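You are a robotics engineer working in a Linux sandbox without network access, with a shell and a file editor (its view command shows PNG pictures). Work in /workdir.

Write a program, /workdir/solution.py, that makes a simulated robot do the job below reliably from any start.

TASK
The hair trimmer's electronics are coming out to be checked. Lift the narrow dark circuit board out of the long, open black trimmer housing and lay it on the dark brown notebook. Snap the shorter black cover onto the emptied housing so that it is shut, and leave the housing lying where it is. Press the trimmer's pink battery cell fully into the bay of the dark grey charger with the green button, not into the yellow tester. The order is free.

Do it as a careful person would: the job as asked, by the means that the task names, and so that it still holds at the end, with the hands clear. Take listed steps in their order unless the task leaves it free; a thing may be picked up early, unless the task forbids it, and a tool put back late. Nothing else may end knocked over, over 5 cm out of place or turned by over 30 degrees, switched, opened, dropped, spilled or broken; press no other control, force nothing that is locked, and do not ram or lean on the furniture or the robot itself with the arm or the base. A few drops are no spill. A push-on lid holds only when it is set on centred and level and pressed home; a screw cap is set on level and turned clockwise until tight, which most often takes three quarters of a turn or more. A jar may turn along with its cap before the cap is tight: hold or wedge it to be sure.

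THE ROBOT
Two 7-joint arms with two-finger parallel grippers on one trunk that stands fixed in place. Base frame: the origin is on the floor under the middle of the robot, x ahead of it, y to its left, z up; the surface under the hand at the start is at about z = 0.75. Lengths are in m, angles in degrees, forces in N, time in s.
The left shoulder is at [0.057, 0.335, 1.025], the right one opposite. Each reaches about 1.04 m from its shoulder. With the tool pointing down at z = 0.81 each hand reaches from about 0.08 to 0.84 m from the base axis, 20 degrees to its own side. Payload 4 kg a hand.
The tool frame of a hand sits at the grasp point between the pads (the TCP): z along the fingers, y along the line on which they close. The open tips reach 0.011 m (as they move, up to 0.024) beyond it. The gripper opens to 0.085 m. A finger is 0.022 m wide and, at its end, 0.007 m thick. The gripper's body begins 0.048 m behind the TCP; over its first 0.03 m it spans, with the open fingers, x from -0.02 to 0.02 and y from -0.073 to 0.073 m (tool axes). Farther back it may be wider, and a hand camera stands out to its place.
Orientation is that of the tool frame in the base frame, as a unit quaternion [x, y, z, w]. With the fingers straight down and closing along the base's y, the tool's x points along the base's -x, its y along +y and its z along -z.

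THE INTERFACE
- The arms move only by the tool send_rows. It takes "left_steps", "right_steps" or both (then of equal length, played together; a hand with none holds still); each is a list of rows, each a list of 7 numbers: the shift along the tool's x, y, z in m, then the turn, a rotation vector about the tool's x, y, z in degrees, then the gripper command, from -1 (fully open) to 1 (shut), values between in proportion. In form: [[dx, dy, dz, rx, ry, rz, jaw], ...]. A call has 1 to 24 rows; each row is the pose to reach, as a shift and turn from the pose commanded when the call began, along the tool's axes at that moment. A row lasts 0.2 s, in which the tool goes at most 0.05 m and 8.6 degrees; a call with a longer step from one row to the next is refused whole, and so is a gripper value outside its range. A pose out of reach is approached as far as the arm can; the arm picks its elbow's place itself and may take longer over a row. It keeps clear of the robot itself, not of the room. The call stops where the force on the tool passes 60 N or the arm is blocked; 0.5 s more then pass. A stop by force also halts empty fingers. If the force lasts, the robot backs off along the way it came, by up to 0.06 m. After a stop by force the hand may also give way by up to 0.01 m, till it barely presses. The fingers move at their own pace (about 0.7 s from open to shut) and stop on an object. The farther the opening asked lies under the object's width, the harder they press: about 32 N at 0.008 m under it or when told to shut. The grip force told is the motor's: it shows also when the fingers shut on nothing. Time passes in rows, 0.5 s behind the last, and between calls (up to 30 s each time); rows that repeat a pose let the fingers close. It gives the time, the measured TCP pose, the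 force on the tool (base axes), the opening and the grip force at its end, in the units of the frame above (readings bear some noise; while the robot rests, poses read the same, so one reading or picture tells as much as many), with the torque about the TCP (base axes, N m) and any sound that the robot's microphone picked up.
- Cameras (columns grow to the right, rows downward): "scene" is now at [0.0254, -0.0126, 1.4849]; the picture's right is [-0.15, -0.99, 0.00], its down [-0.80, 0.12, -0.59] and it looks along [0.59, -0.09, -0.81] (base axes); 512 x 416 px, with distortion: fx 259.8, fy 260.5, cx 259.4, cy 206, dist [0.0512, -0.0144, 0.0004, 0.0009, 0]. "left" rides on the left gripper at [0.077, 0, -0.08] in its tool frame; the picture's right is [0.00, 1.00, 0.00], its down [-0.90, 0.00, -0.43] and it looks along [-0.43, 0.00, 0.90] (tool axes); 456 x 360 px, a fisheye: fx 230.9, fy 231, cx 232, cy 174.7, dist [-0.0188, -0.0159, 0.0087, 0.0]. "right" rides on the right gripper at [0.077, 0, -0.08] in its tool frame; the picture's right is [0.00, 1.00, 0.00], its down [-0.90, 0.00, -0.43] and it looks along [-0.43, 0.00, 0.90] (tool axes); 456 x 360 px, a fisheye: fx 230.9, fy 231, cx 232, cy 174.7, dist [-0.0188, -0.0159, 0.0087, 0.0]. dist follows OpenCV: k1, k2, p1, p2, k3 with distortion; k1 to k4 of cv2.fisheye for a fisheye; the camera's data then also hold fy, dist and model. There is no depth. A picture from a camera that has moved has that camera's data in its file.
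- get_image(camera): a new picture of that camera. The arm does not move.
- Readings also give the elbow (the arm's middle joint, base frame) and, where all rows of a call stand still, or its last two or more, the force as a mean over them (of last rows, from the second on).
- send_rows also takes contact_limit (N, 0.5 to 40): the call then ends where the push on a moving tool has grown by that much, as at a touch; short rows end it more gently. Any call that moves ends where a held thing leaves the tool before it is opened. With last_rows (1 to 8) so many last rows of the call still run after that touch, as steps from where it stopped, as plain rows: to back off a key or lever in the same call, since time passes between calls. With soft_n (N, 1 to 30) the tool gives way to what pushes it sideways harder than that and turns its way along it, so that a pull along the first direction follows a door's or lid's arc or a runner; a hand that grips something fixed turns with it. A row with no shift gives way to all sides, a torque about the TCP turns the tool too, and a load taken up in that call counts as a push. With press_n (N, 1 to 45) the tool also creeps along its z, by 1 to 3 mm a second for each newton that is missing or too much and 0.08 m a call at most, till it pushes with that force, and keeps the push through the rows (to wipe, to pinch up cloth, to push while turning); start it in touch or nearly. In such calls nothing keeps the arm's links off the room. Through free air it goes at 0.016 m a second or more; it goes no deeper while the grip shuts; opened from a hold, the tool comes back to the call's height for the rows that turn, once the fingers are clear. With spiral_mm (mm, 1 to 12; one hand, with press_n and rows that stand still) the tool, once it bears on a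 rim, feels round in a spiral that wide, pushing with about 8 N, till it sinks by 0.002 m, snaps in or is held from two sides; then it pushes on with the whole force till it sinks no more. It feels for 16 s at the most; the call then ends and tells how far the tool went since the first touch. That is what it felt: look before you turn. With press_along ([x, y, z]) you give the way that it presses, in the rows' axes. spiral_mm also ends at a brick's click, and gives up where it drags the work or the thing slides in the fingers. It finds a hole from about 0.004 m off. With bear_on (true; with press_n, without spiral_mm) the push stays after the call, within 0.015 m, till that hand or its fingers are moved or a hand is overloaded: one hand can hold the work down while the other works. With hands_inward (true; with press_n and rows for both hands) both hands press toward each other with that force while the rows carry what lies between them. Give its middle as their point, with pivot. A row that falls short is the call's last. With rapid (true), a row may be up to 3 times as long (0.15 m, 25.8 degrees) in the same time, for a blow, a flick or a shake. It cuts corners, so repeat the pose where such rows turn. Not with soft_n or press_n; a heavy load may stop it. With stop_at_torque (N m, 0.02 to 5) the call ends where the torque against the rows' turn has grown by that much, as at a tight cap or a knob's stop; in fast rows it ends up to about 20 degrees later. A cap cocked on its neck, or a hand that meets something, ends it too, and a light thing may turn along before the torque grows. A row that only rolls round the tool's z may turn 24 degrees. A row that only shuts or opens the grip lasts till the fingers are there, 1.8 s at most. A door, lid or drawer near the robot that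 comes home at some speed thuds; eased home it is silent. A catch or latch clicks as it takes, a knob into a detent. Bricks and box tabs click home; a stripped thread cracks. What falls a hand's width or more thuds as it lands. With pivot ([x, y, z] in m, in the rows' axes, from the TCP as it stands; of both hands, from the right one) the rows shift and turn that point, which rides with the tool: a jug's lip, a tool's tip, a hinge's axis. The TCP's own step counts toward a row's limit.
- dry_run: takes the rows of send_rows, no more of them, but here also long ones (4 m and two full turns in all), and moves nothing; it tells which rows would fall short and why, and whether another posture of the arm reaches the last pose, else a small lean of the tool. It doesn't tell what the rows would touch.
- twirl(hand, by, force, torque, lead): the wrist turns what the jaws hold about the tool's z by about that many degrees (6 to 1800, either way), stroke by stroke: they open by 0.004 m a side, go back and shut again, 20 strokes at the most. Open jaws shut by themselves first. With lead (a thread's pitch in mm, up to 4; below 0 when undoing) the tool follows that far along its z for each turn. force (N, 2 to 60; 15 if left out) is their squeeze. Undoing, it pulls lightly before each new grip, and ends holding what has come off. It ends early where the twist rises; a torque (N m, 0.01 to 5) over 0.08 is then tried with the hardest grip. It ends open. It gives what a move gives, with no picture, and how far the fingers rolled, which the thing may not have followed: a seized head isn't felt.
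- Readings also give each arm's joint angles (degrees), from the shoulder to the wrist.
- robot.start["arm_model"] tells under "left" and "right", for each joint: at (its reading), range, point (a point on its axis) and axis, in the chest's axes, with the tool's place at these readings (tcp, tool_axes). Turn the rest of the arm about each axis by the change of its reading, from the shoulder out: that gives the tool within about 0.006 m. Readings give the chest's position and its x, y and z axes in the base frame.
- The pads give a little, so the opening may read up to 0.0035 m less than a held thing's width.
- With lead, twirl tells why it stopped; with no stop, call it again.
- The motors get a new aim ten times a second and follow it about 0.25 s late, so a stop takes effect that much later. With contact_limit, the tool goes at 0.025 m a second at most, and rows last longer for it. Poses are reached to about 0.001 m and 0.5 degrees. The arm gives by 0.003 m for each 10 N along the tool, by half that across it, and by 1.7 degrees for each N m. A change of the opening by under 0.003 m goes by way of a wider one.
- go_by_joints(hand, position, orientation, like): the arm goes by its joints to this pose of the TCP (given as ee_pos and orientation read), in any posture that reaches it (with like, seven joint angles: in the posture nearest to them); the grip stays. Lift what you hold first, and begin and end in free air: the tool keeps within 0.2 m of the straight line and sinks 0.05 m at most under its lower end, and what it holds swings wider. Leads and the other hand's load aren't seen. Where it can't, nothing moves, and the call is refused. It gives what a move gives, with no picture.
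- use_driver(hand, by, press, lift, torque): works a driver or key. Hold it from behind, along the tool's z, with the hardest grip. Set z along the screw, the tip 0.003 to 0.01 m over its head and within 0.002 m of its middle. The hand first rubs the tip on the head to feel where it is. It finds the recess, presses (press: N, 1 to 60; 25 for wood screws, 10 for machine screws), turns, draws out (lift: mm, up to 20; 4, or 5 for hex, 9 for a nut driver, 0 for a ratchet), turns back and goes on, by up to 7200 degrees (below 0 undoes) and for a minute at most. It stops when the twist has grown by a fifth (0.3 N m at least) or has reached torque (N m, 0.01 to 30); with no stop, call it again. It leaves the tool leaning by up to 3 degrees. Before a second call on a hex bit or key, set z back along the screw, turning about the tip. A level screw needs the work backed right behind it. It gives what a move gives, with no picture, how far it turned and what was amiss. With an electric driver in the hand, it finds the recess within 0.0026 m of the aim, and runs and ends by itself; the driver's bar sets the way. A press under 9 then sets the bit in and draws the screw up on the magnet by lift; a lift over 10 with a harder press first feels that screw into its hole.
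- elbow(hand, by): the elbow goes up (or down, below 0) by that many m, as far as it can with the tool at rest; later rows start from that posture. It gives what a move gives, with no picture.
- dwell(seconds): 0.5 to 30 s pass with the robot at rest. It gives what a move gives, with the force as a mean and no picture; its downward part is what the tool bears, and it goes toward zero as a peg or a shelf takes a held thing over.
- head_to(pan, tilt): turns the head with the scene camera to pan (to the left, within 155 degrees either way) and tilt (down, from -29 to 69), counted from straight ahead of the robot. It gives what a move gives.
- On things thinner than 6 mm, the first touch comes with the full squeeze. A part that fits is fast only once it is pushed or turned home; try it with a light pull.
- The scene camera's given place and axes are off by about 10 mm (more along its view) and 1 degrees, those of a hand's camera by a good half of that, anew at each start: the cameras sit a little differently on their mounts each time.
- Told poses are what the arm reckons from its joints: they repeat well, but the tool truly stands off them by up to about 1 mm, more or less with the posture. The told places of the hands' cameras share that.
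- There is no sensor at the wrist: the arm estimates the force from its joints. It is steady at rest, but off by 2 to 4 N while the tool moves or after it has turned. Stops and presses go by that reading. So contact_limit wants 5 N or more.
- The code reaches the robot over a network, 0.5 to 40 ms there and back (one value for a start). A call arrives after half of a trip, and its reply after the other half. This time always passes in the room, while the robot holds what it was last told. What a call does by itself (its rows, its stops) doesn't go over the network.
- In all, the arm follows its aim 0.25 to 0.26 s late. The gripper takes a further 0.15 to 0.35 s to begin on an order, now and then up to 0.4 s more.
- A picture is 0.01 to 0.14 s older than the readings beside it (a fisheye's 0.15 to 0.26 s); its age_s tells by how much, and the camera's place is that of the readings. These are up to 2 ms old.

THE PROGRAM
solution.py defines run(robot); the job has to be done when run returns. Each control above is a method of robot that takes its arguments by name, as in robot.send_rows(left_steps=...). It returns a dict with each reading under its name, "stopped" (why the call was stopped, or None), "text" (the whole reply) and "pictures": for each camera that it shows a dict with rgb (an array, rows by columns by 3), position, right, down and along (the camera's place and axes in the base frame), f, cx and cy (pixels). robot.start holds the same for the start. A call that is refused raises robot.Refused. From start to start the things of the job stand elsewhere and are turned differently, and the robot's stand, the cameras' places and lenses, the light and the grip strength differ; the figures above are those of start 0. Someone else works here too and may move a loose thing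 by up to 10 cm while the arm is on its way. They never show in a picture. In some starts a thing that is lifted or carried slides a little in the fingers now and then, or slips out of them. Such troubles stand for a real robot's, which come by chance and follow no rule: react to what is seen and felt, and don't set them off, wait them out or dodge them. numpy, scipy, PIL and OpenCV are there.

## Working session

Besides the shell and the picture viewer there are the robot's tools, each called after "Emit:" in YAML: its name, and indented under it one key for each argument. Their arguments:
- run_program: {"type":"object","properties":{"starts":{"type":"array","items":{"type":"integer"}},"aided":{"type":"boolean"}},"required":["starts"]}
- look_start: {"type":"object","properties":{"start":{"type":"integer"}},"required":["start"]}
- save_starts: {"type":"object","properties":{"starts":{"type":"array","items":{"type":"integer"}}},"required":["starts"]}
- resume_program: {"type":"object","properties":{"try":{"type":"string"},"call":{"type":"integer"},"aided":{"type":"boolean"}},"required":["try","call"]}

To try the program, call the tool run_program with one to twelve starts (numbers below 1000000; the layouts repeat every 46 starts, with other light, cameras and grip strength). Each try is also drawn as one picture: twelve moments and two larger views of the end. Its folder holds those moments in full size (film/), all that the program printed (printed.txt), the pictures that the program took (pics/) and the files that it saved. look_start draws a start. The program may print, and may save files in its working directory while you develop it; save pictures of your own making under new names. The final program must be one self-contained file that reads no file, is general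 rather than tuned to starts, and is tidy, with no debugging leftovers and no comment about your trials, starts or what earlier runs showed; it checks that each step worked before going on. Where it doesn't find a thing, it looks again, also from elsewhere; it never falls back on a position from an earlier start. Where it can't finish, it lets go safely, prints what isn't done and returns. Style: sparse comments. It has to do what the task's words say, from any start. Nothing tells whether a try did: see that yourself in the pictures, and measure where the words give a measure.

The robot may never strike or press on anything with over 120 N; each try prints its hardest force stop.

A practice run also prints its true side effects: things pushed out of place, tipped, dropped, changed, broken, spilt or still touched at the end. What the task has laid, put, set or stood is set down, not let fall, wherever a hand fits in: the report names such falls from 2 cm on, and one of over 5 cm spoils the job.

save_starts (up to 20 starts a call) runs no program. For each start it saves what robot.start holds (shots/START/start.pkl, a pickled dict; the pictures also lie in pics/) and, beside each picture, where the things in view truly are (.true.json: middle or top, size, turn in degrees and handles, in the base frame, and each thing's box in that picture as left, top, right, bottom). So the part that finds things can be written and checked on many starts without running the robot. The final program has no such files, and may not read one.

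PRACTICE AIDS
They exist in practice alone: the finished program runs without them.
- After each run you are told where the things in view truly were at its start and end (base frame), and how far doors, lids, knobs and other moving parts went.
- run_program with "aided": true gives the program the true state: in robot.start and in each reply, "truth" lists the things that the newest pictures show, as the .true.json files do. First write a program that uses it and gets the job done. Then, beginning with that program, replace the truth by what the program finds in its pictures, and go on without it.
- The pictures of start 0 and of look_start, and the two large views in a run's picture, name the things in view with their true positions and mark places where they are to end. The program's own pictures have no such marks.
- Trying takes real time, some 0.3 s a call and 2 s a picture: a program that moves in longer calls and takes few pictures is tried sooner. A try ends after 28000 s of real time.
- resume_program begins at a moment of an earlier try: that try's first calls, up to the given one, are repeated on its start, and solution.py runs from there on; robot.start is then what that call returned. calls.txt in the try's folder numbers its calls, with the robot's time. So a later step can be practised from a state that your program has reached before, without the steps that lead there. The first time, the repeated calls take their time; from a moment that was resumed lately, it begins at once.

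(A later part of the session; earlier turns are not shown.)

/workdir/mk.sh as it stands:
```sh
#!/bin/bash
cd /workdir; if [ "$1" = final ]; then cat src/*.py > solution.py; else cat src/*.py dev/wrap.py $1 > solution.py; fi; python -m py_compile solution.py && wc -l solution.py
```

Emit:
run_program:
  starts: [1033,1034,1035,1036,1037,1038,1039,1040,1041,1042,1043,1044]

```text
start 1033: the program ran to its end; ended at 481 s after 320 calls; force stops 0; side effects: none; picture: runs/060_start1033/film.png
truly, at the start (base frame, m): circuit board middle [0.37, -0.028, 0.76], turned 90.0 degrees; dark notebook middle [0.378, -0.251, 0.755], turned 140.0 degrees; trimmer housing middle [0.37, -0.049, 0.757], turned 90.0 degrees; battery cell middle [0.423, 0.125, 0.757], turned 163.0 degrees; cell charger bay top [0.583, 0.227, 0.774], turned -136.0 degrees; cell charger middle [0.571, 0.239, 0.768], turned -136.0 degrees; contact cleaner nozzle middle [0.584, -0.416, 0.964], slid to -0.0 (shut 0.0, open 0.003); cell charger plug middle [0.575, 0.427, 0.806], turned 0.0 degrees; cell charger cord middle [0.581, 0.345, 0.758]; notebook cover middle [0.378, -0.251, 0.761], turned to -0.0 degrees (shut 0.0, open 178.0); flux brush middle [0.518, -0.153, 0.754], turned -92.0 degrees; flux tin lid middle [0.584, -0.148, 0.768], turned 90.0 degrees; circuit board spring contact middle [0.367, -0.047, 0.759], slid to -0.0006 (shut -0.001, open 0.002); computer mouse middle [0.585, -0.25, 0.772], turned 174.0 degrees; trimmer cover middle [0.32, 0.101, 0.758], turned 90.0 degrees; flux tin middle [0.584, -0.148, 0.761], turned 90.0 degrees
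truly, at the end (base frame, m): circuit board middle [0.379, -0.239, 0.77], turned 62.0 degrees; dark notebook middle [0.378, -0.251, 0.755], turned 140.0 degrees; trimmer housing middle [0.37, -0.048, 0.757], turned 92.0 degrees; battery cell middle [0.584, 0.226, 0.781], turned -135.0 degrees; cell charger bay top [0.584, 0.227, 0.774], turned -135.0 degrees; contact cleaner nozzle middle [0.584, -0.416, 0.964], slid to -0.0 (shut 0.0, open 0.003); contact cleaner can middle [0.584, -0.408, 0.853], turned 90.0 degrees; notebook cover middle [0.378, -0.251, 0.761], turned to -0.0 degrees (shut 0.0, open 178.0); cell charger plug middle [0.575, 0.427, 0.806], turned 0.0 degrees; stubby screwdriver middle [0.518, -0.31, 0.766], turned 95.0 degrees; clear tape roll middle [0.582, -0.348, 0.762], turned 90.0 degrees; cell charger cord middle [0.581, 0.345, 0.758]; computer mouse middle [0.585, -0.25, 0.772], turned 174.0 degrees; cell charger middle [0.572, 0.239, 0.768], turned -135.0 degrees; stiff cleaning brush middle [0.522, -0.582, 0.754], turned 93.0 degrees; flux brush middle [0.518, -0.153, 0.754], turned -92.0 degrees
truly, parts that move: contact cleaner nozzle slides from 0 (shut) to 3 (open) mm: -0 at the start, -0 to -0 on the way, -0 at the end; notebook cover turns from 0 (shut) to 178 (open) degrees: -0 at the start, -0 to -0 on the way, -0 at the end; circuit board spring contact slides from -1 (shut) to 2 (open) mm: -0.6 at the start, -0.6 to -0.6 on the way, -0.6 at the end; trimmer power button slides from 0 (shut) to 1 (open) mm: -0 at the start, -0 to -0 on the way, -0 at the end; motor spring clip slides from -1 (shut) to 1 (open) mm: -0.6 at the start, -0.6 to -0.6 on the way, -0.6 at the end; soldering iron button slides from 0 (shut) to 1 (open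) mm: -0 at the start, -0 to -0 on the way, -0 at the end; cell tester spring contact slides from -1 (shut) to 2 (open) mm: -0.6 at the start, -0.6 to -0.6 on the way, -0.6 at the end; cell charger spring contact slides from -1 (shut) to 2 (open) mm: -0.6 at the start, -0.6 to 0.5 on the way, -0.1 at the end
Setback: the board slipped out of the fingers.
Setback: the board slipped out of the fingers.
All three steps are done.

start 1034: the program ran to its end; ended at 481 s after 305 calls; force stops 0; side effects: none; picture: runs/060_start1034/film.png
truly, at the start (base frame, m): circuit board middle [0.42, 0.022, 0.76], turned 90.0 degrees; dark notebook middle [0.329, -0.37, 0.755], turned 98.0 degrees; trimmer housing middle [0.42, 0.001, 0.757], turned 90.0 degrees; battery cell middle [0.432, 0.251, 0.757], turned 103.0 degrees; cell charger bay top [0.64, 0.338, 0.779], turned -175.0 degrees; trimmer cover middle [0.37, 0.151, 0.758], turned 90.0 degrees; cell charger middle [0.639, 0.355, 0.773], turned -175.0 degrees; cell charger plug middle [0.625, 0.477, 0.806], turned 0.0 degrees; contact cleaner can middle [0.634, -0.358, 0.853], turned 90.0 degrees; stubby screwdriver middle [0.568, -0.26, 0.766], turned 95.0 degrees; flux brush middle [0.568, -0.103, 0.754], turned -92.0 degrees; cell charger cord middle [0.656, 0.4, 0.762]; computer mouse middle [0.635, -0.2, 0.772], turned 174.0 degrees; flux tin lid middle [0.634, -0.098, 0.768], turned 90.0 degrees; notebook cover middle [0.329, -0.37, 0.761], turned to -0.0 degrees (shut 0.0, open 178.0); flux tin middle [0.634, -0.098, 0.761], turned 90.0 degrees
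truly, at the end (base frame, m): circuit board middle [0.326, -0.372, 0.77], turned 47.0 degrees; dark notebook middle [0.329, -0.37, 0.755], turned 98.0 degrees; trimmer housing middle [0.42, 0.001, 0.757], turned 90.0 degrees; battery cell middle [0.64, 0.336, 0.786], turned -176.0 degrees; cell charger bay top [0.641, 0.336, 0.779], turned -176.0 degrees; contact cleaner nozzle middle [0.634, -0.366, 0.964], slid to -0.0 (shut 0.0, open 0.003); notebook cover middle [0.329, -0.37, 0.761], turned to -0.0 degrees (shut 0.0, open 178.0); contact cleaner can middle [0.634, -0.358, 0.853], turned 90.0 degrees; cell charger plug middle [0.625, 0.477, 0.806], turned 0.0 degrees; stubby screwdriver middle [0.568, -0.26, 0.766], turned 95.0 degrees; stiff cleaning brush middle [0.572, -0.532, 0.754], turned 93.0 degrees; cell charger middle [0.64, 0.353, 0.774], turned -176.0 degrees; clear tape roll middle [0.632, -0.298, 0.762], turned 90.0 degrees; cell charger cord middle [0.655, 0.401, 0.759]; computer mouse middle [0.635, -0.2, 0.772], turned 174.0 degrees; thermal pad blister pack middle [0.67, -0.435, 0.756], turned 78.0 degrees
truly, parts that move: notebook cover turns from 0 (shut) to 178 (open) degrees: -0 at the start, -0 to -0 on the way, -0 at the end; contact cleaner nozzle slides from 0 (shut) to 3 (open) mm: -0 at the start, -0 to -0 on the way, -0 at the end; motor spring clip slides from -1 (shut) to 1 (open) mm: -0.6 at the start, -0.6 to -0.6 on the way, -0.6 at the end; trimmer power button slides from 0 (shut) to 1 (open) mm: -0 at the start, -0 to -0 on the way, -0 at the end; circuit board spring contact slides from -1 (shut) to 2 (open) mm: -0.6 at the start, -0.6 to -0.6 on the way, -0.6 at the end; soldering iron button slides from 0 (shut) to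 1 (open) mm: -0 at the start, -0 to -0 on the way, -0 at the end; charger button slides from 0 (shut) to 1 (open) mm: -0 at the start, -0 to -0 on the way, -0 at the end; cell tester spring contact slides from -1 (shut) to 2 (open) mm: -0.6 at the start, -0.6 to -0.6 on the way, -0.6 at the end
All three steps are done.

start 1035: the program ran to its end; ended at 471 s after 300 calls; force stops 0; side effects: none; picture: runs/060_start1035/film.png
truly, at the start (base frame, m): circuit board middle [0.37, 0.022, 0.76], turned 90.0 degrees; dark notebook middle [0.3, -0.432, 0.755], turned -88.0 degrees; trimmer housing middle [0.37, 0.001, 0.757], turned 90.0 degrees; battery cell middle [0.392, 0.295, 0.757], turned -101.0 degrees; cell charger bay top [0.611, 0.344, 0.778], turned -131.0 degrees; contact cleaner nozzle middle [0.584, -0.366, 0.964], slid to -0.0 (shut 0.0, open 0.003); contact cleaner can middle [0.584, -0.358, 0.853], turned 90.0 degrees; computer mouse middle [0.585, -0.2, 0.772], turned 174.0 degrees; flux tin lid middle [0.584, -0.098, 0.768], turned 90.0 degrees; stubby screwdriver middle [0.518, -0.26, 0.766], turned 95.0 degrees; cell charger spring contact middle [0.626, 0.36, 0.786], slid to -0.0006 (shut -0.001, open 0.002); cell charger middle [0.599, 0.355, 0.772], turned -131.0 degrees; flux brush middle [0.518, -0.103, 0.754], turned -92.0 degrees; flux tin middle [0.584, -0.098, 0.761], turned 90.0 degrees; cell charger plug middle [0.575, 0.477, 0.806], turned 0.0 degrees; cordless soldering iron middle [0.654, -0.05, 0.784], turned 90.0 degrees
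truly, at the end (base frame, m): circuit board middle [0.297, -0.434, 0.77], turned 33.0 degrees; dark notebook middle [0.3, -0.433, 0.755], turned -88.0 degrees; trimmer housing middle [0.37, 0.001, 0.757], turned 90.0 degrees; battery cell middle [0.612, 0.343, 0.784], turned -129.0 degrees; cell charger bay top [0.612, 0.343, 0.777], turned -127.0 degrees; contact cleaner nozzle middle [0.584, -0.366, 0.964], slid to -0.0 (shut 0.0, open 0.003); notebook cover middle [0.3, -0.433, 0.761], turned to -0.0 degrees (shut 0.0, open 178.0); contact cleaner can middle [0.584, -0.358, 0.853], turned 90.0 degrees; cell charger plug middle [0.575, 0.477, 0.806], turned 0.0 degrees; stubby screwdriver middle [0.518, -0.26, 0.766], turned 95.0 degrees; stiff cleaning brush middle [0.522, -0.532, 0.754], turned 93.0 degrees; cell charger middle [0.599, 0.354, 0.772], turned -127.0 degrees; clear tape roll middle [0.582, -0.298, 0.762], turned 90.0 degrees; cell charger cord middle [0.605, 0.423, 0.758]; thermal pad blister pack middle [0.62, -0.435, 0.756], turned 78.0 degrees; computer mouse middle [0.585, -0.2, 0.772], turned 174.0 degrees
truly, parts that move: contact cleaner nozzle slides from 0 (shut) to 3 (open) mm: -0 at the start, -0 to -0 on the way, -0 at the end; cell charger spring contact slides from -1 (shut) to 2 (open) mm: -0.6 at the start, -0.6 to 0.5 on the way, 0.1 at the end; notebook cover turns from 0 (shut) to 178 (open) degrees: -0 at the start, -0 to -0 on the way, -0 at the end; trimmer power button slides from 0 (shut) to 1 (open) mm: -0 at the start, -0 to -0 on the way, -0 at the end; circuit board spring contact slides from -1 (shut) to 2 (open) mm: -0.6 at the start, -0.6 to -0.6 on the way, -0.6 at the end; motor spring clip slides from -1 (shut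) to 1 (open) mm: -0.6 at the start, -0.6 to -0.6 on the way, -0.6 at the end; soldering iron button slides from 0 (shut) to 1 (open) mm: -0 at the start, -0 to -0 on the way, -0 at the end; charger button slides from 0 (shut) to 1 (open) mm: -0 at the start, -0 to -0 on the way, -0 at the end
All three steps are done.

start 1036: the program ran to its end; ended at 444 s after 289 calls; force stops 0; side effects: none; picture: runs/060_start1036/film.png
truly, at the start (base frame, m): circuit board middle [0.37, 0.022, 0.76], turned 90.0 degrees; dark notebook middle [0.35, -0.291, 0.755], turned -119.0 degrees; trimmer housing middle [0.37, 0.001, 0.757], turned 90.0 degrees; battery cell middle [0.377, 0.343, 0.757], turned 166.0 degrees; cell charger bay top [0.606, 0.274, 0.774], turned -55.0 degrees; flux brush middle [0.518, -0.103, 0.754], turned -92.0 degrees; flux tin lid middle [0.584, -0.098, 0.768], turned 90.0 degrees; contact cleaner nozzle middle [0.584, -0.366, 0.964], slid to -0.0 (shut 0.0, open 0.003); flux tin middle [0.584, -0.098, 0.761], turned 90.0 degrees; computer mouse middle [0.585, -0.2, 0.772], turned 174.0 degrees; brass wool pot middle [0.584, -0.018, 0.766], turned 90.0 degrees; cell charger plug middle [0.575, 0.477, 0.806], turned 0.0 degrees; stubby screwdriver middle [0.518, -0.26, 0.766], turned 95.0 degrees; cordless soldering iron middle [0.654, -0.05, 0.784], turned 90.0 degrees; cell charger cord middle [0.546, 0.395, 0.757]; cell charger middle [0.592, 0.264, 0.768], turned -55.0 degrees
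truly, at the end (base frame, m): circuit board middle [0.35, -0.294, 0.77], turned 63.0 degrees; dark notebook middle [0.35, -0.291, 0.755], turned -119.0 degrees; trimmer housing middle [0.37, 0.002, 0.757], turned 91.0 degrees; battery cell middle [0.607, 0.274, 0.781], turned -55.0 degrees; cell charger bay top [0.606, 0.274, 0.774], turned -55.0 degrees; contact cleaner nozzle middle [0.584, -0.366, 0.964], slid to -0.0 (shut 0.0, open 0.003); contact cleaner can middle [0.584, -0.358, 0.853], turned 90.0 degrees; notebook cover middle [0.35, -0.291, 0.761], turned to -0.0 degrees (shut 0.0, open 178.0); cell charger plug middle [0.575, 0.477, 0.806], turned 0.0 degrees; stubby screwdriver middle [0.518, -0.26, 0.766], turned 95.0 degrees; cell charger cord middle [0.546, 0.395, 0.757]; stiff cleaning brush middle [0.522, -0.532, 0.754], turned 93.0 degrees; clear tape roll middle [0.582, -0.298, 0.762], turned 90.0 degrees; cell charger middle [0.593, 0.264, 0.768], turned -55.0 degrees; thermal pad blister pack middle [0.62, -0.435, 0.756], turned 78.0 degrees; computer mouse middle [0.585, -0.2, 0.772], turned 174.0 degrees
truly, parts that move: contact cleaner nozzle slides from 0 (shut) to 3 (open) mm: -0 at the start, -0 to -0 on the way, -0 at the end; notebook cover turns from 0 (shut) to 178 (open) degrees: -0 at the start, -0 to -0 on the way, -0 at the end; trimmer power button slides from 0 (shut) to 1 (open) mm: -0 at the start, -0 to -0 on the way, -0 at the end; motor spring clip slides from -1 (shut) to 1 (open) mm: -0.6 at the start, -0.6 to -0.6 on the way, -0.6 at the end; circuit board spring contact slides from -1 (shut) to 2 (open) mm: -0.6 at the start, -0.6 to -0.6 on the way, -0.6 at the end; charger button slides from 0 (shut) to 1 (open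) mm: -0 at the start, -0 to -0 on the way, -0 at the end; soldering iron button slides from 0 (shut) to 1 (open) mm: -0 at the start, -0 to -0 on the way, -0 at the end; cell charger spring contact slides from -1 (shut) to 2 (open) mm: -0.6 at the start, -0.6 to -0.1 on the way, -0.1 at the end
All three steps are done.

start 1037: the program ran to its end; ended at 445 s after 289 calls; force stops 0; side effects: none; picture: runs/060_start1037/film.png
truly, at the start (base frame, m): circuit board middle [0.42, -0.028, 0.76], turned 90.0 degrees; dark notebook middle [0.402, -0.323, 0.755], turned -97.0 degrees; trimmer housing middle [0.42, -0.049, 0.757], turned 90.0 degrees; battery cell middle [0.511, 0.214, 0.757], turned -6.0 degrees; cell charger bay top [0.655, 0.329, 0.774], turned 2.0 degrees; cell charger cord middle [0.583, 0.361, 0.759]; cell charger plug middle [0.625, 0.427, 0.806], turned 0.0 degrees; circuit board spring contact middle [0.417, -0.047, 0.759], slid to -0.0006 (shut -0.001, open 0.002); cell charger middle [0.656, 0.312, 0.768], turned 2.0 degrees; flux brush middle [0.568, -0.153, 0.754], turned -92.0 degrees; trimmer cover middle [0.37, 0.101, 0.758], turned 90.0 degrees; flux tin lid middle [0.634, -0.148, 0.768], turned 90.0 degrees; trimmer power button middle [0.369, 0.072, 0.761], slid to -0.0 (shut 0.0, open 0.001); contact cleaner nozzle middle [0.634, -0.416, 0.964], slid to -0.0 (shut 0.0, open 0.003); brass wool pot middle [0.634, -0.068, 0.766], turned 90.0 degrees; flux tin middle [0.634, -0.148, 0.761], turned 90.0 degrees
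truly, at the end (base frame, m): circuit board middle [0.402, -0.327, 0.77], turned 56.0 degrees; dark notebook middle [0.402, -0.323, 0.755], turned -97.0 degrees; trimmer housing middle [0.421, -0.049, 0.757], turned 91.0 degrees; battery cell middle [0.655, 0.328, 0.781], turned 2.0 degrees; cell charger bay top [0.655, 0.329, 0.774], turned 2.0 degrees; contact cleaner nozzle middle [0.634, -0.416, 0.964], slid to -0.0 (shut 0.0, open 0.003); notebook cover middle [0.402, -0.323, 0.761], turned to -0.0 degrees (shut 0.0, open 178.0); contact cleaner can middle [0.634, -0.408, 0.853], turned 90.0 degrees; stubby screwdriver middle [0.568, -0.31, 0.766], turned 95.0 degrees; cell charger plug middle [0.625, 0.427, 0.806], turned 0.0 degrees; cell charger cord middle [0.583, 0.36, 0.759]; clear tape roll middle [0.632, -0.348, 0.762], turned 90.0 degrees; computer mouse middle [0.635, -0.25, 0.772], turned 174.0 degrees; motor spring clip middle [0.435, -0.094, 0.758], slid to -0.0006 (shut -0.001, open 0.001); stiff cleaning brush middle [0.572, -0.582, 0.754], turned 93.0 degrees; cell charger middle [0.656, 0.312, 0.768], turned 2.0 degrees
truly, parts that move: circuit board spring contact slides from -1 (shut) to 2 (open) mm: -0.6 at the start, -0.6 to -0.6 on the way, -0.6 at the end; trimmer power button slides from 0 (shut) to 1 (open) mm: -0 at the start, -0 to -0 on the way, -0 at the end; contact cleaner nozzle slides from 0 (shut) to 3 (open) mm: -0 at the start, -0 to -0 on the way, -0 at the end; notebook cover turns from 0 (shut) to 178 (open) degrees: -0 at the start, -0 to -0 on the way, -0 at the end; motor spring clip slides from -1 (shut) to 1 (open) mm: -0.6 at the start, -0.6 to -0.6 on the way, -0.6 at the end; soldering iron button slides from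 0 (shut) to 1 (open) mm: -0 at the start, -0 to -0 on the way, -0 at the end; charger button slides from 0 (shut) to 1 (open) mm: -0 at the start, -0 to -0 on the way, -0 at the end; cell tester spring contact slides from -1 (shut) to 2 (open) mm: -0.6 at the start, -0.6 to -0.6 on the way, -0.6 at the end
All three steps are done.

start 1038: the program ran to its end; ended at 479 s after 300 calls; force stops 0; side effects: none; picture: runs/060_start1038/film.png
truly, at the start (base frame, m): circuit board middle [0.42, 0.022, 0.76], turned 90.0 degrees; dark notebook middle [0.451, -0.43, 0.755], turned 37.0 degrees; trimmer housing middle [0.42, 0.001, 0.757], turned 90.0 degrees; battery cell middle [0.341, -0.016, 0.757], turned 100.0 degrees; cell charger bay top [0.652, 0.378, 0.774], turned 13.0 degrees; trimmer cover middle [0.37, 0.151, 0.758], turned 90.0 degrees; trimmer power button middle [0.368, 0.122, 0.761], slid to -0.0 (shut 0.0, open 0.001); cell charger cord middle [0.585, 0.404, 0.762]; cell charger middle [0.656, 0.362, 0.768], turned 13.0 degrees; cell charger plug middle [0.625, 0.477, 0.806], turned 0.0 degrees; contact cleaner can middle [0.634, -0.358, 0.853], turned 90.0 degrees; stubby screwdriver middle [0.568, -0.26, 0.766], turned 95.0 degrees; cell tester middle [0.725, 0.115, 0.764], turned -90.0 degrees; flux brush middle [0.568, -0.103, 0.754], turned -92.0 degrees; computer mouse middle [0.635, -0.2, 0.772], turned 174.0 degrees; brass wool pot middle [0.634, -0.018, 0.766], turned 90.0 degrees
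truly, at the end (base frame, m): circuit board middle [0.449, -0.433, 0.77], turned 42.0 degrees; dark notebook middle [0.451, -0.43, 0.755], turned 37.0 degrees; trimmer housing middle [0.422, 0.002, 0.757], turned 92.0 degrees; battery cell middle [0.654, 0.378, 0.781], turned 13.0 degrees; cell charger bay top [0.653, 0.379, 0.774], turned 12.0 degrees; contact cleaner nozzle middle [0.634, -0.366, 0.964], slid to -0.0 (shut 0.0, open 0.003); notebook cover middle [0.451, -0.43, 0.761], turned to -0.0 degrees (shut 0.0, open 178.0); contact cleaner can middle [0.634, -0.358, 0.853], turned 90.0 degrees; cell charger cord middle [0.586, 0.404, 0.762]; stubby screwdriver middle [0.568, -0.26, 0.766], turned 95.0 degrees; cell charger plug middle [0.625, 0.477, 0.806], turned 0.0 degrees; charger button middle [0.63, 0.344, 0.775], slid to -0.0 (shut 0.0, open 0.001); stiff cleaning brush middle [0.572, -0.532, 0.754], turned 93.0 degrees; clear tape roll middle [0.632, -0.298, 0.762], turned 90.0 degrees; cell charger middle [0.657, 0.362, 0.768], turned 12.0 degrees; computer mouse middle [0.635, -0.2, 0.772], turned 174.0 degrees
truly, parts that move: trimmer power button slides from 0 (shut) to 1 (open) mm: -0 at the start, -0 to -0 on the way, -0 at the end; notebook cover turns from 0 (shut) to 178 (open) degrees: -0 at the start, -0 to -0 on the way, -0 at the end; contact cleaner nozzle slides from 0 (shut) to 3 (open) mm: -0 at the start, -0 to -0 on the way, -0 at the end; motor spring clip slides from -1 (shut) to 1 (open) mm: -0.6 at the start, -0.6 to -0.6 on the way, -0.6 at the end; soldering iron button slides from 0 (shut) to 1 (open) mm: -0 at the start, -0 to -0 on the way, -0 at the end; charger button slides from 0 (shut) to 1 (open) mm: -0 at the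 start, -0 to -0 on the way, -0 at the end; cell tester spring contact slides from -1 (shut) to 2 (open) mm: -0.6 at the start, -0.6 to -0.6 on the way, -0.6 at the end; cell charger spring contact slides from -1 (shut) to 2 (open) mm: -0.6 at the start, -0.6 to 0.4 on the way, 0.4 at the end
All three steps are done.

start 1039: the program ran to its end; ended at 449 s after 293 calls; force stops 0; side effects: none; picture: runs/060_start1039/film.png
truly, at the start (base frame, m): circuit board middle [0.37, 0.022, 0.76], turned 90.0 degrees; dark notebook middle [0.384, -0.208, 0.755], turned -61.0 degrees; trimmer housing middle [0.37, 0.001, 0.757], turned 90.0 degrees; battery cell middle [0.465, 0.186, 0.757], turned 131.0 degrees; cell charger bay top [0.565, 0.245, 0.776], turned -132.0 degrees; flux brush middle [0.518, -0.103, 0.754], turned -92.0 degrees; flux tin lid middle [0.584, -0.098, 0.768], turned 90.0 degrees; notebook cover middle [0.384, -0.208, 0.761], turned to -0.0 degrees (shut 0.0, open 178.0); flux tin middle [0.584, -0.098, 0.761], turned 90.0 degrees; brass wool pot middle [0.584, -0.018, 0.766], turned 90.0 degrees; contact cleaner nozzle middle [0.584, -0.366, 0.964], slid to -0.0 (shut 0.0, open 0.003); computer mouse middle [0.585, -0.2, 0.772], turned 174.0 degrees; cordless soldering iron middle [0.654, -0.05, 0.784], turned 90.0 degrees; stubby screwdriver middle [0.518, -0.26, 0.766], turned 95.0 degrees; cell charger middle [0.552, 0.256, 0.772], turned -132.0 degrees; cell charger plug middle [0.575, 0.477, 0.806], turned 0.0 degrees
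truly, at the end (base frame, m): circuit board middle [0.385, -0.212, 0.77], turned 75.0 degrees; dark notebook middle [0.384, -0.208, 0.755], turned -61.0 degrees; trimmer housing middle [0.369, 0.0, 0.757], turned 91.0 degrees; battery cell middle [0.566, 0.245, 0.781], turned -132.0 degrees; cell charger bay top [0.565, 0.245, 0.774], turned -132.0 degrees; contact cleaner nozzle middle [0.584, -0.366, 0.964], slid to -0.0 (shut 0.0, open 0.003); contact cleaner can middle [0.584, -0.358, 0.853], turned 90.0 degrees; cell charger plug middle [0.575, 0.477, 0.806], turned 0.0 degrees; notebook cover middle [0.384, -0.208, 0.761], turned to -0.0 degrees (shut 0.0, open 178.0); stubby screwdriver middle [0.518, -0.26, 0.766], turned 95.0 degrees; cell charger cord middle [0.57, 0.387, 0.759]; cell charger middle [0.553, 0.257, 0.768], turned -132.0 degrees; stiff cleaning brush middle [0.522, -0.532, 0.754], turned 93.0 degrees; clear tape roll middle [0.582, -0.298, 0.762], turned 90.0 degrees; thermal pad blister pack middle [0.62, -0.435, 0.756], turned 78.0 degrees; computer mouse middle [0.585, -0.2, 0.772], turned 174.0 degrees
truly, parts that move: notebook cover turns from 0 (shut) to 178 (open) degrees: -0 at the start, -0 to -0 on the way, -0 at the end; contact cleaner nozzle slides from 0 (shut) to 3 (open) mm: -0 at the start, -0 to -0 on the way, -0 at the end; trimmer power button slides from 0 (shut) to 1 (open) mm: -0 at the start, -0 to -0 on the way, -0 at the end; motor spring clip slides from -1 (shut) to 1 (open) mm: -0.6 at the start, -0.6 to -0.6 on the way, -0.6 at the end; cell charger spring contact slides from -1 (shut) to 2 (open) mm: -0.6 at the start, -0.6 to 0.2 on the way, 0.2 at the end; soldering iron button slides from 0 (shut) to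 1 (open) mm: -0 at the start, -0 to -0 on the way, -0 at the end; circuit board spring contact slides from -1 (shut) to 2 (open) mm: -0.6 at the start, -0.6 to -0.6 on the way, -0.6 at the end; cell tester spring contact slides from -1 (shut) to 2 (open) mm: -0.6 at the start, -0.6 to -0.6 on the way, -0.6 at the end
All three steps are done.

start 1040: the program ran to its end; ended at 471 s after 298 calls; force stops 0; side effects: none; picture: runs/060_start1040/film.png
truly, at the start (base frame, m): circuit board middle [0.37, 0.022, 0.76], turned 90.0 degrees; dark notebook middle [0.394, -0.385, 0.755], turned 156.0 degrees; trimmer housing middle [0.37, 0.001, 0.757], turned 90.0 degrees; battery cell middle [0.385, 0.241, 0.757], turned -125.0 degrees; cell charger bay top [0.605, 0.335, 0.78], turned -146.0 degrees; contact cleaner nozzle middle [0.584, -0.366, 0.964], slid to -0.0 (shut 0.0, open 0.003); flux tin lid middle [0.584, -0.098, 0.768], turned 90.0 degrees; computer mouse middle [0.585, -0.2, 0.772], turned 174.0 degrees; flux brush middle [0.518, -0.103, 0.754], turned -92.0 degrees; flux tin middle [0.584, -0.098, 0.761], turned 90.0 degrees; cordless soldering iron middle [0.654, -0.05, 0.784], turned 90.0 degrees; contact cleaner can middle [0.584, -0.358, 0.853], turned 90.0 degrees; stubby screwdriver middle [0.518, -0.26, 0.766], turned 95.0 degrees; cell charger spring contact middle [0.623, 0.347, 0.789], slid to -0.0006 (shut -0.001, open 0.002); brass wool pot middle [0.584, -0.018, 0.766], turned 90.0 degrees; cell charger middle [0.597, 0.35, 0.774], turned -146.0 degrees
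truly, at the end (base frame, m): circuit board middle [0.391, -0.387, 0.77], turned 47.0 degrees; dark notebook middle [0.394, -0.385, 0.755], turned 156.0 degrees; trimmer housing middle [0.37, 0.001, 0.757], turned 90.0 degrees; battery cell middle [0.604, 0.336, 0.786], turned -145.0 degrees; cell charger bay top [0.606, 0.336, 0.779], turned -145.0 degrees; contact cleaner nozzle middle [0.584, -0.366, 0.964], slid to -0.0 (shut 0.0, open 0.003); notebook cover middle [0.394, -0.385, 0.761], turned to -0.0 degrees (shut 0.0, open 178.0); contact cleaner can middle [0.584, -0.358, 0.853], turned 90.0 degrees; cell charger plug middle [0.575, 0.477, 0.806], turned 0.0 degrees; stubby screwdriver middle [0.518, -0.26, 0.766], turned 95.0 degrees; cell charger middle [0.596, 0.35, 0.774], turned -145.0 degrees; stiff cleaning brush middle [0.522, -0.532, 0.754], turned 93.0 degrees; clear tape roll middle [0.582, -0.298, 0.762], turned 90.0 degrees; cell charger cord middle [0.603, 0.408, 0.76]; thermal pad blister pack middle [0.62, -0.435, 0.756], turned 78.0 degrees; computer mouse middle [0.585, -0.2, 0.772], turned 174.0 degrees
truly, parts that move: contact cleaner nozzle slides from 0 (shut) to 3 (open) mm: -0 at the start, -0 to -0 on the way, -0 at the end; cell charger spring contact slides from -1 (shut) to 2 (open) mm: -0.6 at the start, -0.6 to 0.1 on the way, -0.1 at the end; charger button slides from 0 (shut) to 1 (open) mm: -0 at the start, -0 to -0 on the way, -0 at the end; notebook cover turns from 0 (shut) to 178 (open) degrees: -0 at the start, -0 to -0 on the way, -0 at the end; trimmer power button slides from 0 (shut) to 1 (open) mm: -0 at the start, -0 to -0 on the way, -0 at the end; circuit board spring contact slides from -1 (shut) to 2 (open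) mm: -0.6 at the start, -0.6 to -0.6 on the way, -0.6 at the end; motor spring clip slides from -1 (shut) to 1 (open) mm: -0.6 at the start, -0.6 to -0.6 on the way, -0.6 at the end; cell tester spring contact slides from -1 (shut) to 2 (open) mm: -0.6 at the start, -0.6 to -0.6 on the way, -0.6 at the end
All three steps are done.

start 1041: the program ran to its end; ended at 628 s after 388 calls; force stops 0; side effects: none; picture: runs/060_start1041/film.png
truly, at the start (base frame, m): circuit board middle [0.37, 0.022, 0.76], turned 90.0 degrees; dark notebook middle [0.294, -0.18, 0.755], turned 114.0 degrees; trimmer housing middle [0.37, 0.001, 0.757], turned 90.0 degrees; battery cell middle [0.331, 0.241, 0.757], turned -51.0 degrees; cell charger bay top [0.611, 0.378, 0.774], turned -16.0 degrees; flux brush middle [0.518, -0.103, 0.754], turned -92.0 degrees; flux tin lid middle [0.584, -0.098, 0.768], turned 90.0 degrees; circuit board spring contact middle [0.367, 0.003, 0.759], slid to -0.0006 (shut -0.001, open 0.002); flux tin middle [0.584, -0.098, 0.761], turned 90.0 degrees; contact cleaner nozzle middle [0.584, -0.366, 0.964], slid to -0.0 (shut 0.0, open 0.003); cell charger plug middle [0.575, 0.477, 0.806], turned 0.0 degrees; computer mouse middle [0.585, -0.2, 0.772], turned 174.0 degrees; brass wool pot middle [0.584, -0.018, 0.766], turned 90.0 degrees; cell charger cord middle [0.532, 0.42, 0.757]; cell charger middle [0.606, 0.362, 0.768], turned -16.0 degrees; notebook cover middle [0.294, -0.18, 0.761], turned to -0.0 degrees (shut 0.0, open 178.0)
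truly, at the end (base frame, m): circuit board middle [0.315, -0.262, 0.77], turned 71.0 degrees; dark notebook middle [0.313, -0.26, 0.755], turned 122.0 degrees; trimmer housing middle [0.371, 0.001, 0.757], turned 92.0 degrees; battery cell middle [0.61, 0.38, 0.781], turned 165.0 degrees; cell charger bay top [0.609, 0.379, 0.774], turned -15.0 degrees; contact cleaner nozzle middle [0.584, -0.366, 0.964], slid to -0.0 (shut 0.0, open 0.003); contact cleaner can middle [0.584, -0.358, 0.853], turned 90.0 degrees; notebook cover middle [0.313, -0.26, 0.761], turned to -0.0 degrees (shut 0.0, open 178.0); cell charger plug middle [0.575, 0.477, 0.806], turned 0.0 degrees; cell charger cord middle [0.531, 0.421, 0.757]; stubby screwdriver middle [0.518, -0.26, 0.766], turned 95.0 degrees; stiff cleaning brush middle [0.522, -0.532, 0.754], turned 93.0 degrees; clear tape roll middle [0.582, -0.298, 0.762], turned 90.0 degrees; cell charger middle [0.605, 0.363, 0.768], turned -15.0 degrees; thermal pad blister pack middle [0.62, -0.435, 0.756], turned 78.0 degrees; computer mouse middle [0.585, -0.2, 0.772], turned 174.0 degrees
truly, parts that move: circuit board spring contact slides from -1 (shut) to 2 (open) mm: -0.6 at the start, -0.6 to -0.6 on the way, -0.6 at the end; contact cleaner nozzle slides from 0 (shut) to 3 (open) mm: -0 at the start, -0 to -0 on the way, -0 at the end; notebook cover turns from 0 (shut) to 178 (open) degrees: -0 at the start, -0 to -0 on the way, -0 at the end; trimmer power button slides from 0 (shut) to 1 (open) mm: -0 at the start, -0 to -0 on the way, -0 at the end; motor spring clip slides from -1 (shut) to 1 (open) mm: -0.6 at the start, -0.6 to -0.6 on the way, -0.6 at the end; soldering iron button slides from 0 (shut) to 1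 (open) mm: -0 at the start, -0 to -0 on the way, -0 at the end; charger button slides from 0 (shut) to 1 (open) mm: -0 at the start, -0 to -0 on the way, -0 at the end; cell tester spring contact slides from -1 (shut) to 2 (open) mm: -0.6 at the start, -0.6 to -0.6 on the way, -0.6 at the end
Setback: the cell does not look the same from all sides.
Setback: the board slipped out of the fingers.
All three steps are done.

start 1042: the program ran to its end; ended at 543 s after 294 calls; force stops 0; side effects: none; picture: runs/060_start1042/film.png
truly, at the start (base frame, m): circuit board middle [0.42, 0.022, 0.76], turned 90.0 degrees; dark notebook middle [0.316, -0.088, 0.755], turned -7.0 degrees; trimmer housing middle [0.42, 0.001, 0.757], turned 90.0 degrees; battery cell middle [0.527, 0.266, 0.757], turned 48.0 degrees; cell charger bay top [0.621, 0.324, 0.774], turned 174.0 degrees; flux brush middle [0.568, -0.103, 0.754], turned -92.0 degrees; flux tin lid middle [0.634, -0.098, 0.768], turned 90.0 degrees; flux tin middle [0.634, -0.098, 0.761], turned 90.0 degrees; cell charger plug middle [0.625, 0.477, 0.806], turned 0.0 degrees; contact cleaner nozzle middle [0.634, -0.366, 0.964], slid to -0.0 (shut 0.0, open 0.003); computer mouse middle [0.635, -0.2, 0.772], turned 174.0 degrees; brass wool pot middle [0.634, -0.018, 0.766], turned 90.0 degrees; cordless soldering iron middle [0.704, -0.05, 0.784], turned 90.0 degrees; stubby screwdriver middle [0.568, -0.26, 0.766], turned 95.0 degrees; soldering iron stand middle [0.704, -0.078, 0.77], turned 90.0 degrees; cell charger middle [0.623, 0.341, 0.768], turned 174.0 degrees
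truly, at the end (base frame, m): circuit board middle [0.42, 0.022, 0.76], turned 90.0 degrees; dark notebook middle [0.316, -0.088, 0.755], turned -7.0 degrees; trimmer housing middle [0.42, 0.001, 0.757], turned 90.0 degrees; battery cell middle [0.621, 0.324, 0.781], turned 174.0 degrees; cell charger bay top [0.621, 0.324, 0.774], turned 174.0 degrees; contact cleaner nozzle middle [0.634, -0.366, 0.964], slid to -0.0 (shut 0.0, open 0.003); contact cleaner can middle [0.634, -0.358, 0.853], turned 90.0 degrees; trimmer cover middle [0.37, 0.151, 0.758], turned 90.0 degrees; stubby screwdriver middle [0.568, -0.26, 0.766], turned 95.0 degrees; cell charger plug middle [0.625, 0.477, 0.806], turned 0.0 degrees; trimmer power button middle [0.369, 0.122, 0.761], slid to -0.0 (shut 0.0, open 0.001); cell charger middle [0.623, 0.341, 0.768], turned 174.0 degrees; stiff cleaning brush middle [0.572, -0.532, 0.754], turned 93.0 degrees; charger button middle [0.654, 0.35, 0.775], slid to -0.0 (shut 0.0, open 0.001); clear tape roll middle [0.632, -0.298, 0.762], turned 90.0 degrees; notebook cover middle [0.316, -0.088, 0.761], turned to -0.0 degrees (shut 0.0, open 178.0)
truly, parts that move: contact cleaner nozzle slides from 0 (shut) to 3 (open) mm: -0 at the start, -0 to -0 on the way, -0 at the end; trimmer power button slides from 0 (shut) to 1 (open) mm: -0 at the start, -0 to -0 on the way, -0 at the end; notebook cover turns from 0 (shut) to 178 (open) degrees: -0 at the start, -0 to -0 on the way, -0 at the end; motor spring clip slides from -1 (shut) to 1 (open) mm: -0.6 at the start, -0.6 to -0.6 on the way, -0.6 at the end; soldering iron button slides from 0 (shut) to 1 (open) mm: -0 at the start, -0 to -0 on the way, -0 at the end; circuit board spring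 contact slides from -1 (shut) to 2 (open) mm: -0.6 at the start, -0.6 to -0.6 on the way, -0.6 at the end; charger button slides from 0 (shut) to 1 (open) mm: -0 at the start, -0 to -0 on the way, -0 at the end; cell tester spring contact slides from -1 (shut) to 2 (open) mm: -0.6 at the start, -0.6 to -0.6 on the way, -0.6 at the end
Setback: the notebook is not to be seen.
Setback: the notebook is not to be seen.
Setback: the notebook is not to be seen.
Setback: the notebook is not to be seen.
Setback: the notebook is not to be seen.
Setback: the notebook is not to be seen.
Not done: the board is not on the notebook; the cover is not on the housing.

start 1043: the program ran to its end; ended at 467 s after 294 calls; force stops 0; side effects: none; picture: runs/060_start1043/film.png
truly, at the start (base frame, m): circuit board middle [0.37, 0.022, 0.76], turned 90.0 degrees; dark notebook middle [0.384, -0.358, 0.755], turned 30.0 degrees; trimmer housing middle [0.37, 0.001, 0.757], turned 90.0 degrees; battery cell middle [0.317, 0.323, 0.757], turned 166.0 degrees; cell charger bay top [0.598, 0.377, 0.774], turned 28.0 degrees; cell charger plug middle [0.575, 0.477, 0.806], turned 0.0 degrees; cell charger cord middle [0.543, 0.395, 0.765]; cell charger middle [0.606, 0.362, 0.768], turned 28.0 degrees; contact cleaner nozzle middle [0.584, -0.366, 0.964], slid to -0.0 (shut 0.0, open 0.003); flux brush middle [0.518, -0.103, 0.754], turned -92.0 degrees; flux tin lid middle [0.584, -0.098, 0.768], turned 90.0 degrees; circuit board spring contact middle [0.367, 0.003, 0.759], slid to -0.0006 (shut -0.001, open 0.002); brass wool pot middle [0.584, -0.018, 0.766], turned 90.0 degrees; flux tin middle [0.584, -0.098, 0.761], turned 90.0 degrees; cordless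 soldering iron middle [0.654, -0.05, 0.784], turned 90.0 degrees; computer mouse middle [0.585, -0.2, 0.772], turned 174.0 degrees
truly, at the end (base frame, m): circuit board middle [0.381, -0.359, 0.77], turned 51.0 degrees; dark notebook middle [0.384, -0.358, 0.755], turned 30.0 degrees; trimmer housing middle [0.371, 0.001, 0.757], turned 93.0 degrees; battery cell middle [0.598, 0.375, 0.781], turned 28.0 degrees; cell charger bay top [0.598, 0.376, 0.774], turned 28.0 degrees; contact cleaner nozzle middle [0.584, -0.366, 0.964], slid to -0.0 (shut 0.0, open 0.003); notebook cover middle [0.384, -0.358, 0.761], turned to -0.0 degrees (shut 0.0, open 178.0); contact cleaner can middle [0.584, -0.358, 0.853], turned 90.0 degrees; cell charger plug middle [0.575, 0.477, 0.806], turned 0.0 degrees; cell charger cord middle [0.543, 0.395, 0.765]; stubby screwdriver middle [0.518, -0.26, 0.766], turned 95.0 degrees; stiff cleaning brush middle [0.522, -0.532, 0.754], turned 93.0 degrees; clear tape roll middle [0.582, -0.298, 0.762], turned 90.0 degrees; cell charger middle [0.606, 0.361, 0.768], turned 28.0 degrees; thermal pad blister pack middle [0.62, -0.435, 0.756], turned 78.0 degrees; computer mouse middle [0.585, -0.2, 0.772], turned 174.0 degrees
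truly, parts that move: contact cleaner nozzle slides from 0 (shut) to 3 (open) mm: -0 at the start, -0 to -0 on the way, -0 at the end; circuit board spring contact slides from -1 (shut) to 2 (open) mm: -0.6 at the start, -0.6 to -0.6 on the way, -0.6 at the end; notebook cover turns from 0 (shut) to 178 (open) degrees: -0 at the start, -0 to -0 on the way, -0 at the end; trimmer power button slides from 0 (shut) to 1 (open) mm: -0 at the start, -0 to -0 on the way, -0 at the end; motor spring clip slides from -1 (shut) to 1 (open) mm: -0.6 at the start, -0.6 to -0.6 on the way, -0.6 at the end; charger button slides from 0 (shut) to 1 (open) mm: -0 at the start, -0 to -0 on the way, -0 at the end; cell tester spring contact slides from -1 (shut) to 2 (open) mm: -0.6 at the start, -0.6 to -0.6 on the way, -0.6 at the end; cell charger spring contact slides from -1 (shut) to 2 (open) mm: -0.6 at the start, -0.6 to -0 on the way, -0.2 at the end
All three steps are done.

start 1044: the program ran to its end; ended at 455 s after 291 calls; force stops 0; side effects: none; picture: runs/060_start1044/film.png
truly, at the start (base frame, m): circuit board middle [0.37, 0.022, 0.76], turned 90.0 degrees; dark notebook middle [0.4, -0.198, 0.755], turned -103.0 degrees; trimmer housing middle [0.37, 0.001, 0.757], turned 90.0 degrees; battery cell middle [0.452, -0.002, 0.757], turned 81.0 degrees; cell charger bay top [0.606, 0.379, 0.774], turned -2.0 degrees; contact cleaner nozzle middle [0.584, -0.366, 0.964], slid to -0.0 (shut 0.0, open 0.003); contact cleaner can middle [0.584, -0.358, 0.853], turned 90.0 degrees; computer mouse middle [0.585, -0.2, 0.772], turned 174.0 degrees; stubby screwdriver middle [0.518, -0.26, 0.766], turned 95.0 degrees; notebook cover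 middle [0.4, -0.198, 0.761], turned to -0.0 degrees (shut 0.0, open 178.0); clear tape roll middle [0.582, -0.298, 0.762], turned 90.0 degrees; flux tin lid middle [0.584, -0.098, 0.768], turned 90.0 degrees; flux brush middle [0.518, -0.103, 0.754], turned -92.0 degrees; flux tin middle [0.584, -0.098, 0.761], turned 90.0 degrees; cordless soldering iron middle [0.654, -0.05, 0.784], turned 90.0 degrees; combination pliers handle middle [0.66, -0.275, 0.759], turned to 0.0 degrees (shut 0.0, open 28.0)
truly, at the end (base frame, m): circuit board middle [0.4, -0.202, 0.77], turned 76.0 degrees; dark notebook middle [0.4, -0.198, 0.755], turned -103.0 degrees; trimmer housing middle [0.37, 0.0, 0.757], turned 91.0 degrees; battery cell middle [0.606, 0.379, 0.781], turned -2.0 degrees; cell charger bay top [0.606, 0.38, 0.774], turned -2.0 degrees; contact cleaner nozzle middle [0.584, -0.366, 0.964], slid to -0.0 (shut 0.0, open 0.003); contact cleaner can middle [0.584, -0.358, 0.853], turned 90.0 degrees; cell charger plug middle [0.575, 0.477, 0.806], turned 0.0 degrees; cell charger cord middle [0.532, 0.413, 0.758]; notebook cover middle [0.4, -0.198, 0.761], turned to -0.0 degrees (shut 0.0, open 178.0); stubby screwdriver middle [0.518, -0.26, 0.766], turned 95.0 degrees; stiff cleaning brush middle [0.522, -0.532, 0.754], turned 93.0 degrees; clear tape roll middle [0.582, -0.298, 0.762], turned 90.0 degrees; cell charger middle [0.605, 0.363, 0.768], turned -2.0 degrees; thermal pad blister pack middle [0.62, -0.435, 0.756], turned 78.0 degrees; computer mouse middle [0.585, -0.2, 0.772], turned 174.0 degrees
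truly, parts that move: contact cleaner nozzle slides from 0 (shut) to 3 (open) mm: -0 at the start, -0 to -0 on the way, -0 at the end; notebook cover turns from 0 (shut) to 178 (open) degrees: -0 at the start, -0 to -0 on the way, -0 at the end; combination pliers handle turns from 0 (shut) to 28 (open) degrees: 0 at the start, 0 to 0 on the way, 0 at the end; trimmer power button slides from 0 (shut) to 1 (open) mm: -0 at the start, -0 to -0 on the way, -0 at the end; motor spring clip slides from -1 (shut) to 1 (open) mm: -0.6 at the start, -0.6 to -0.6 on the way, -0.6 at the end; circuit board spring contact slides from -1 (shut) to 2 (open) mm: -0.6 at the start, -0.6 to -0.6 on the way, -0.6 at the end; soldering iron button slides from 0 (shut) to 1 (open) mm: -0 at the start, -0 to -0 on the way, -0 at the end; charger button slides from 0 (shut) to 1 (open) mm: -0 at the start, -0 to -0 on the way, -0 at the end
All three steps are done.
```

```bash
cd /workdir; ./mk.sh; ls runs/060_start1041/pics | head -70 | tr '\n' ' '; ls runs/060_start1042/pics | wc -l
```

```text
1275 solution.py
000_left.json 000_left.png 000_right.json 000_right.png 000_scene.json 000_scene.png 011_left.json 011_left.png 016_left.json 016_left.png 020_left.json 020_left.png 026_left.json 026_left.png 033_left.json 033_left.png 037_left.json 037_left.png 042_left.json 042_left.png 049_left.json 049_left.png 054_left.json 054_left.png 058_left.json 058_left.png 062_left.json 062_left.png 067_left.json 067_left.png 072_left.json 072_left.png 077_left.json 077_left.png 085_left.json 085_left.png 092_left.json 092_left.png 098_left.json 098_left.png 103_left.json 103_left.png 108_left.json 108_left.png 113_left.json 113_left.png 120_left.json 120_left.png 127_left.json 127_left.png 134_left.json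 134_left.png 144_left.json 144_left.png 148_left.json 148_left.png 167_left.json 167_left.png 171_left.json 171_left.png 198_left.json 198_left.png 203_left.json 203_left.png 209_right.json 209_right.png 213_right.json 213_right.png 218_right.json 218_right.png 138
```

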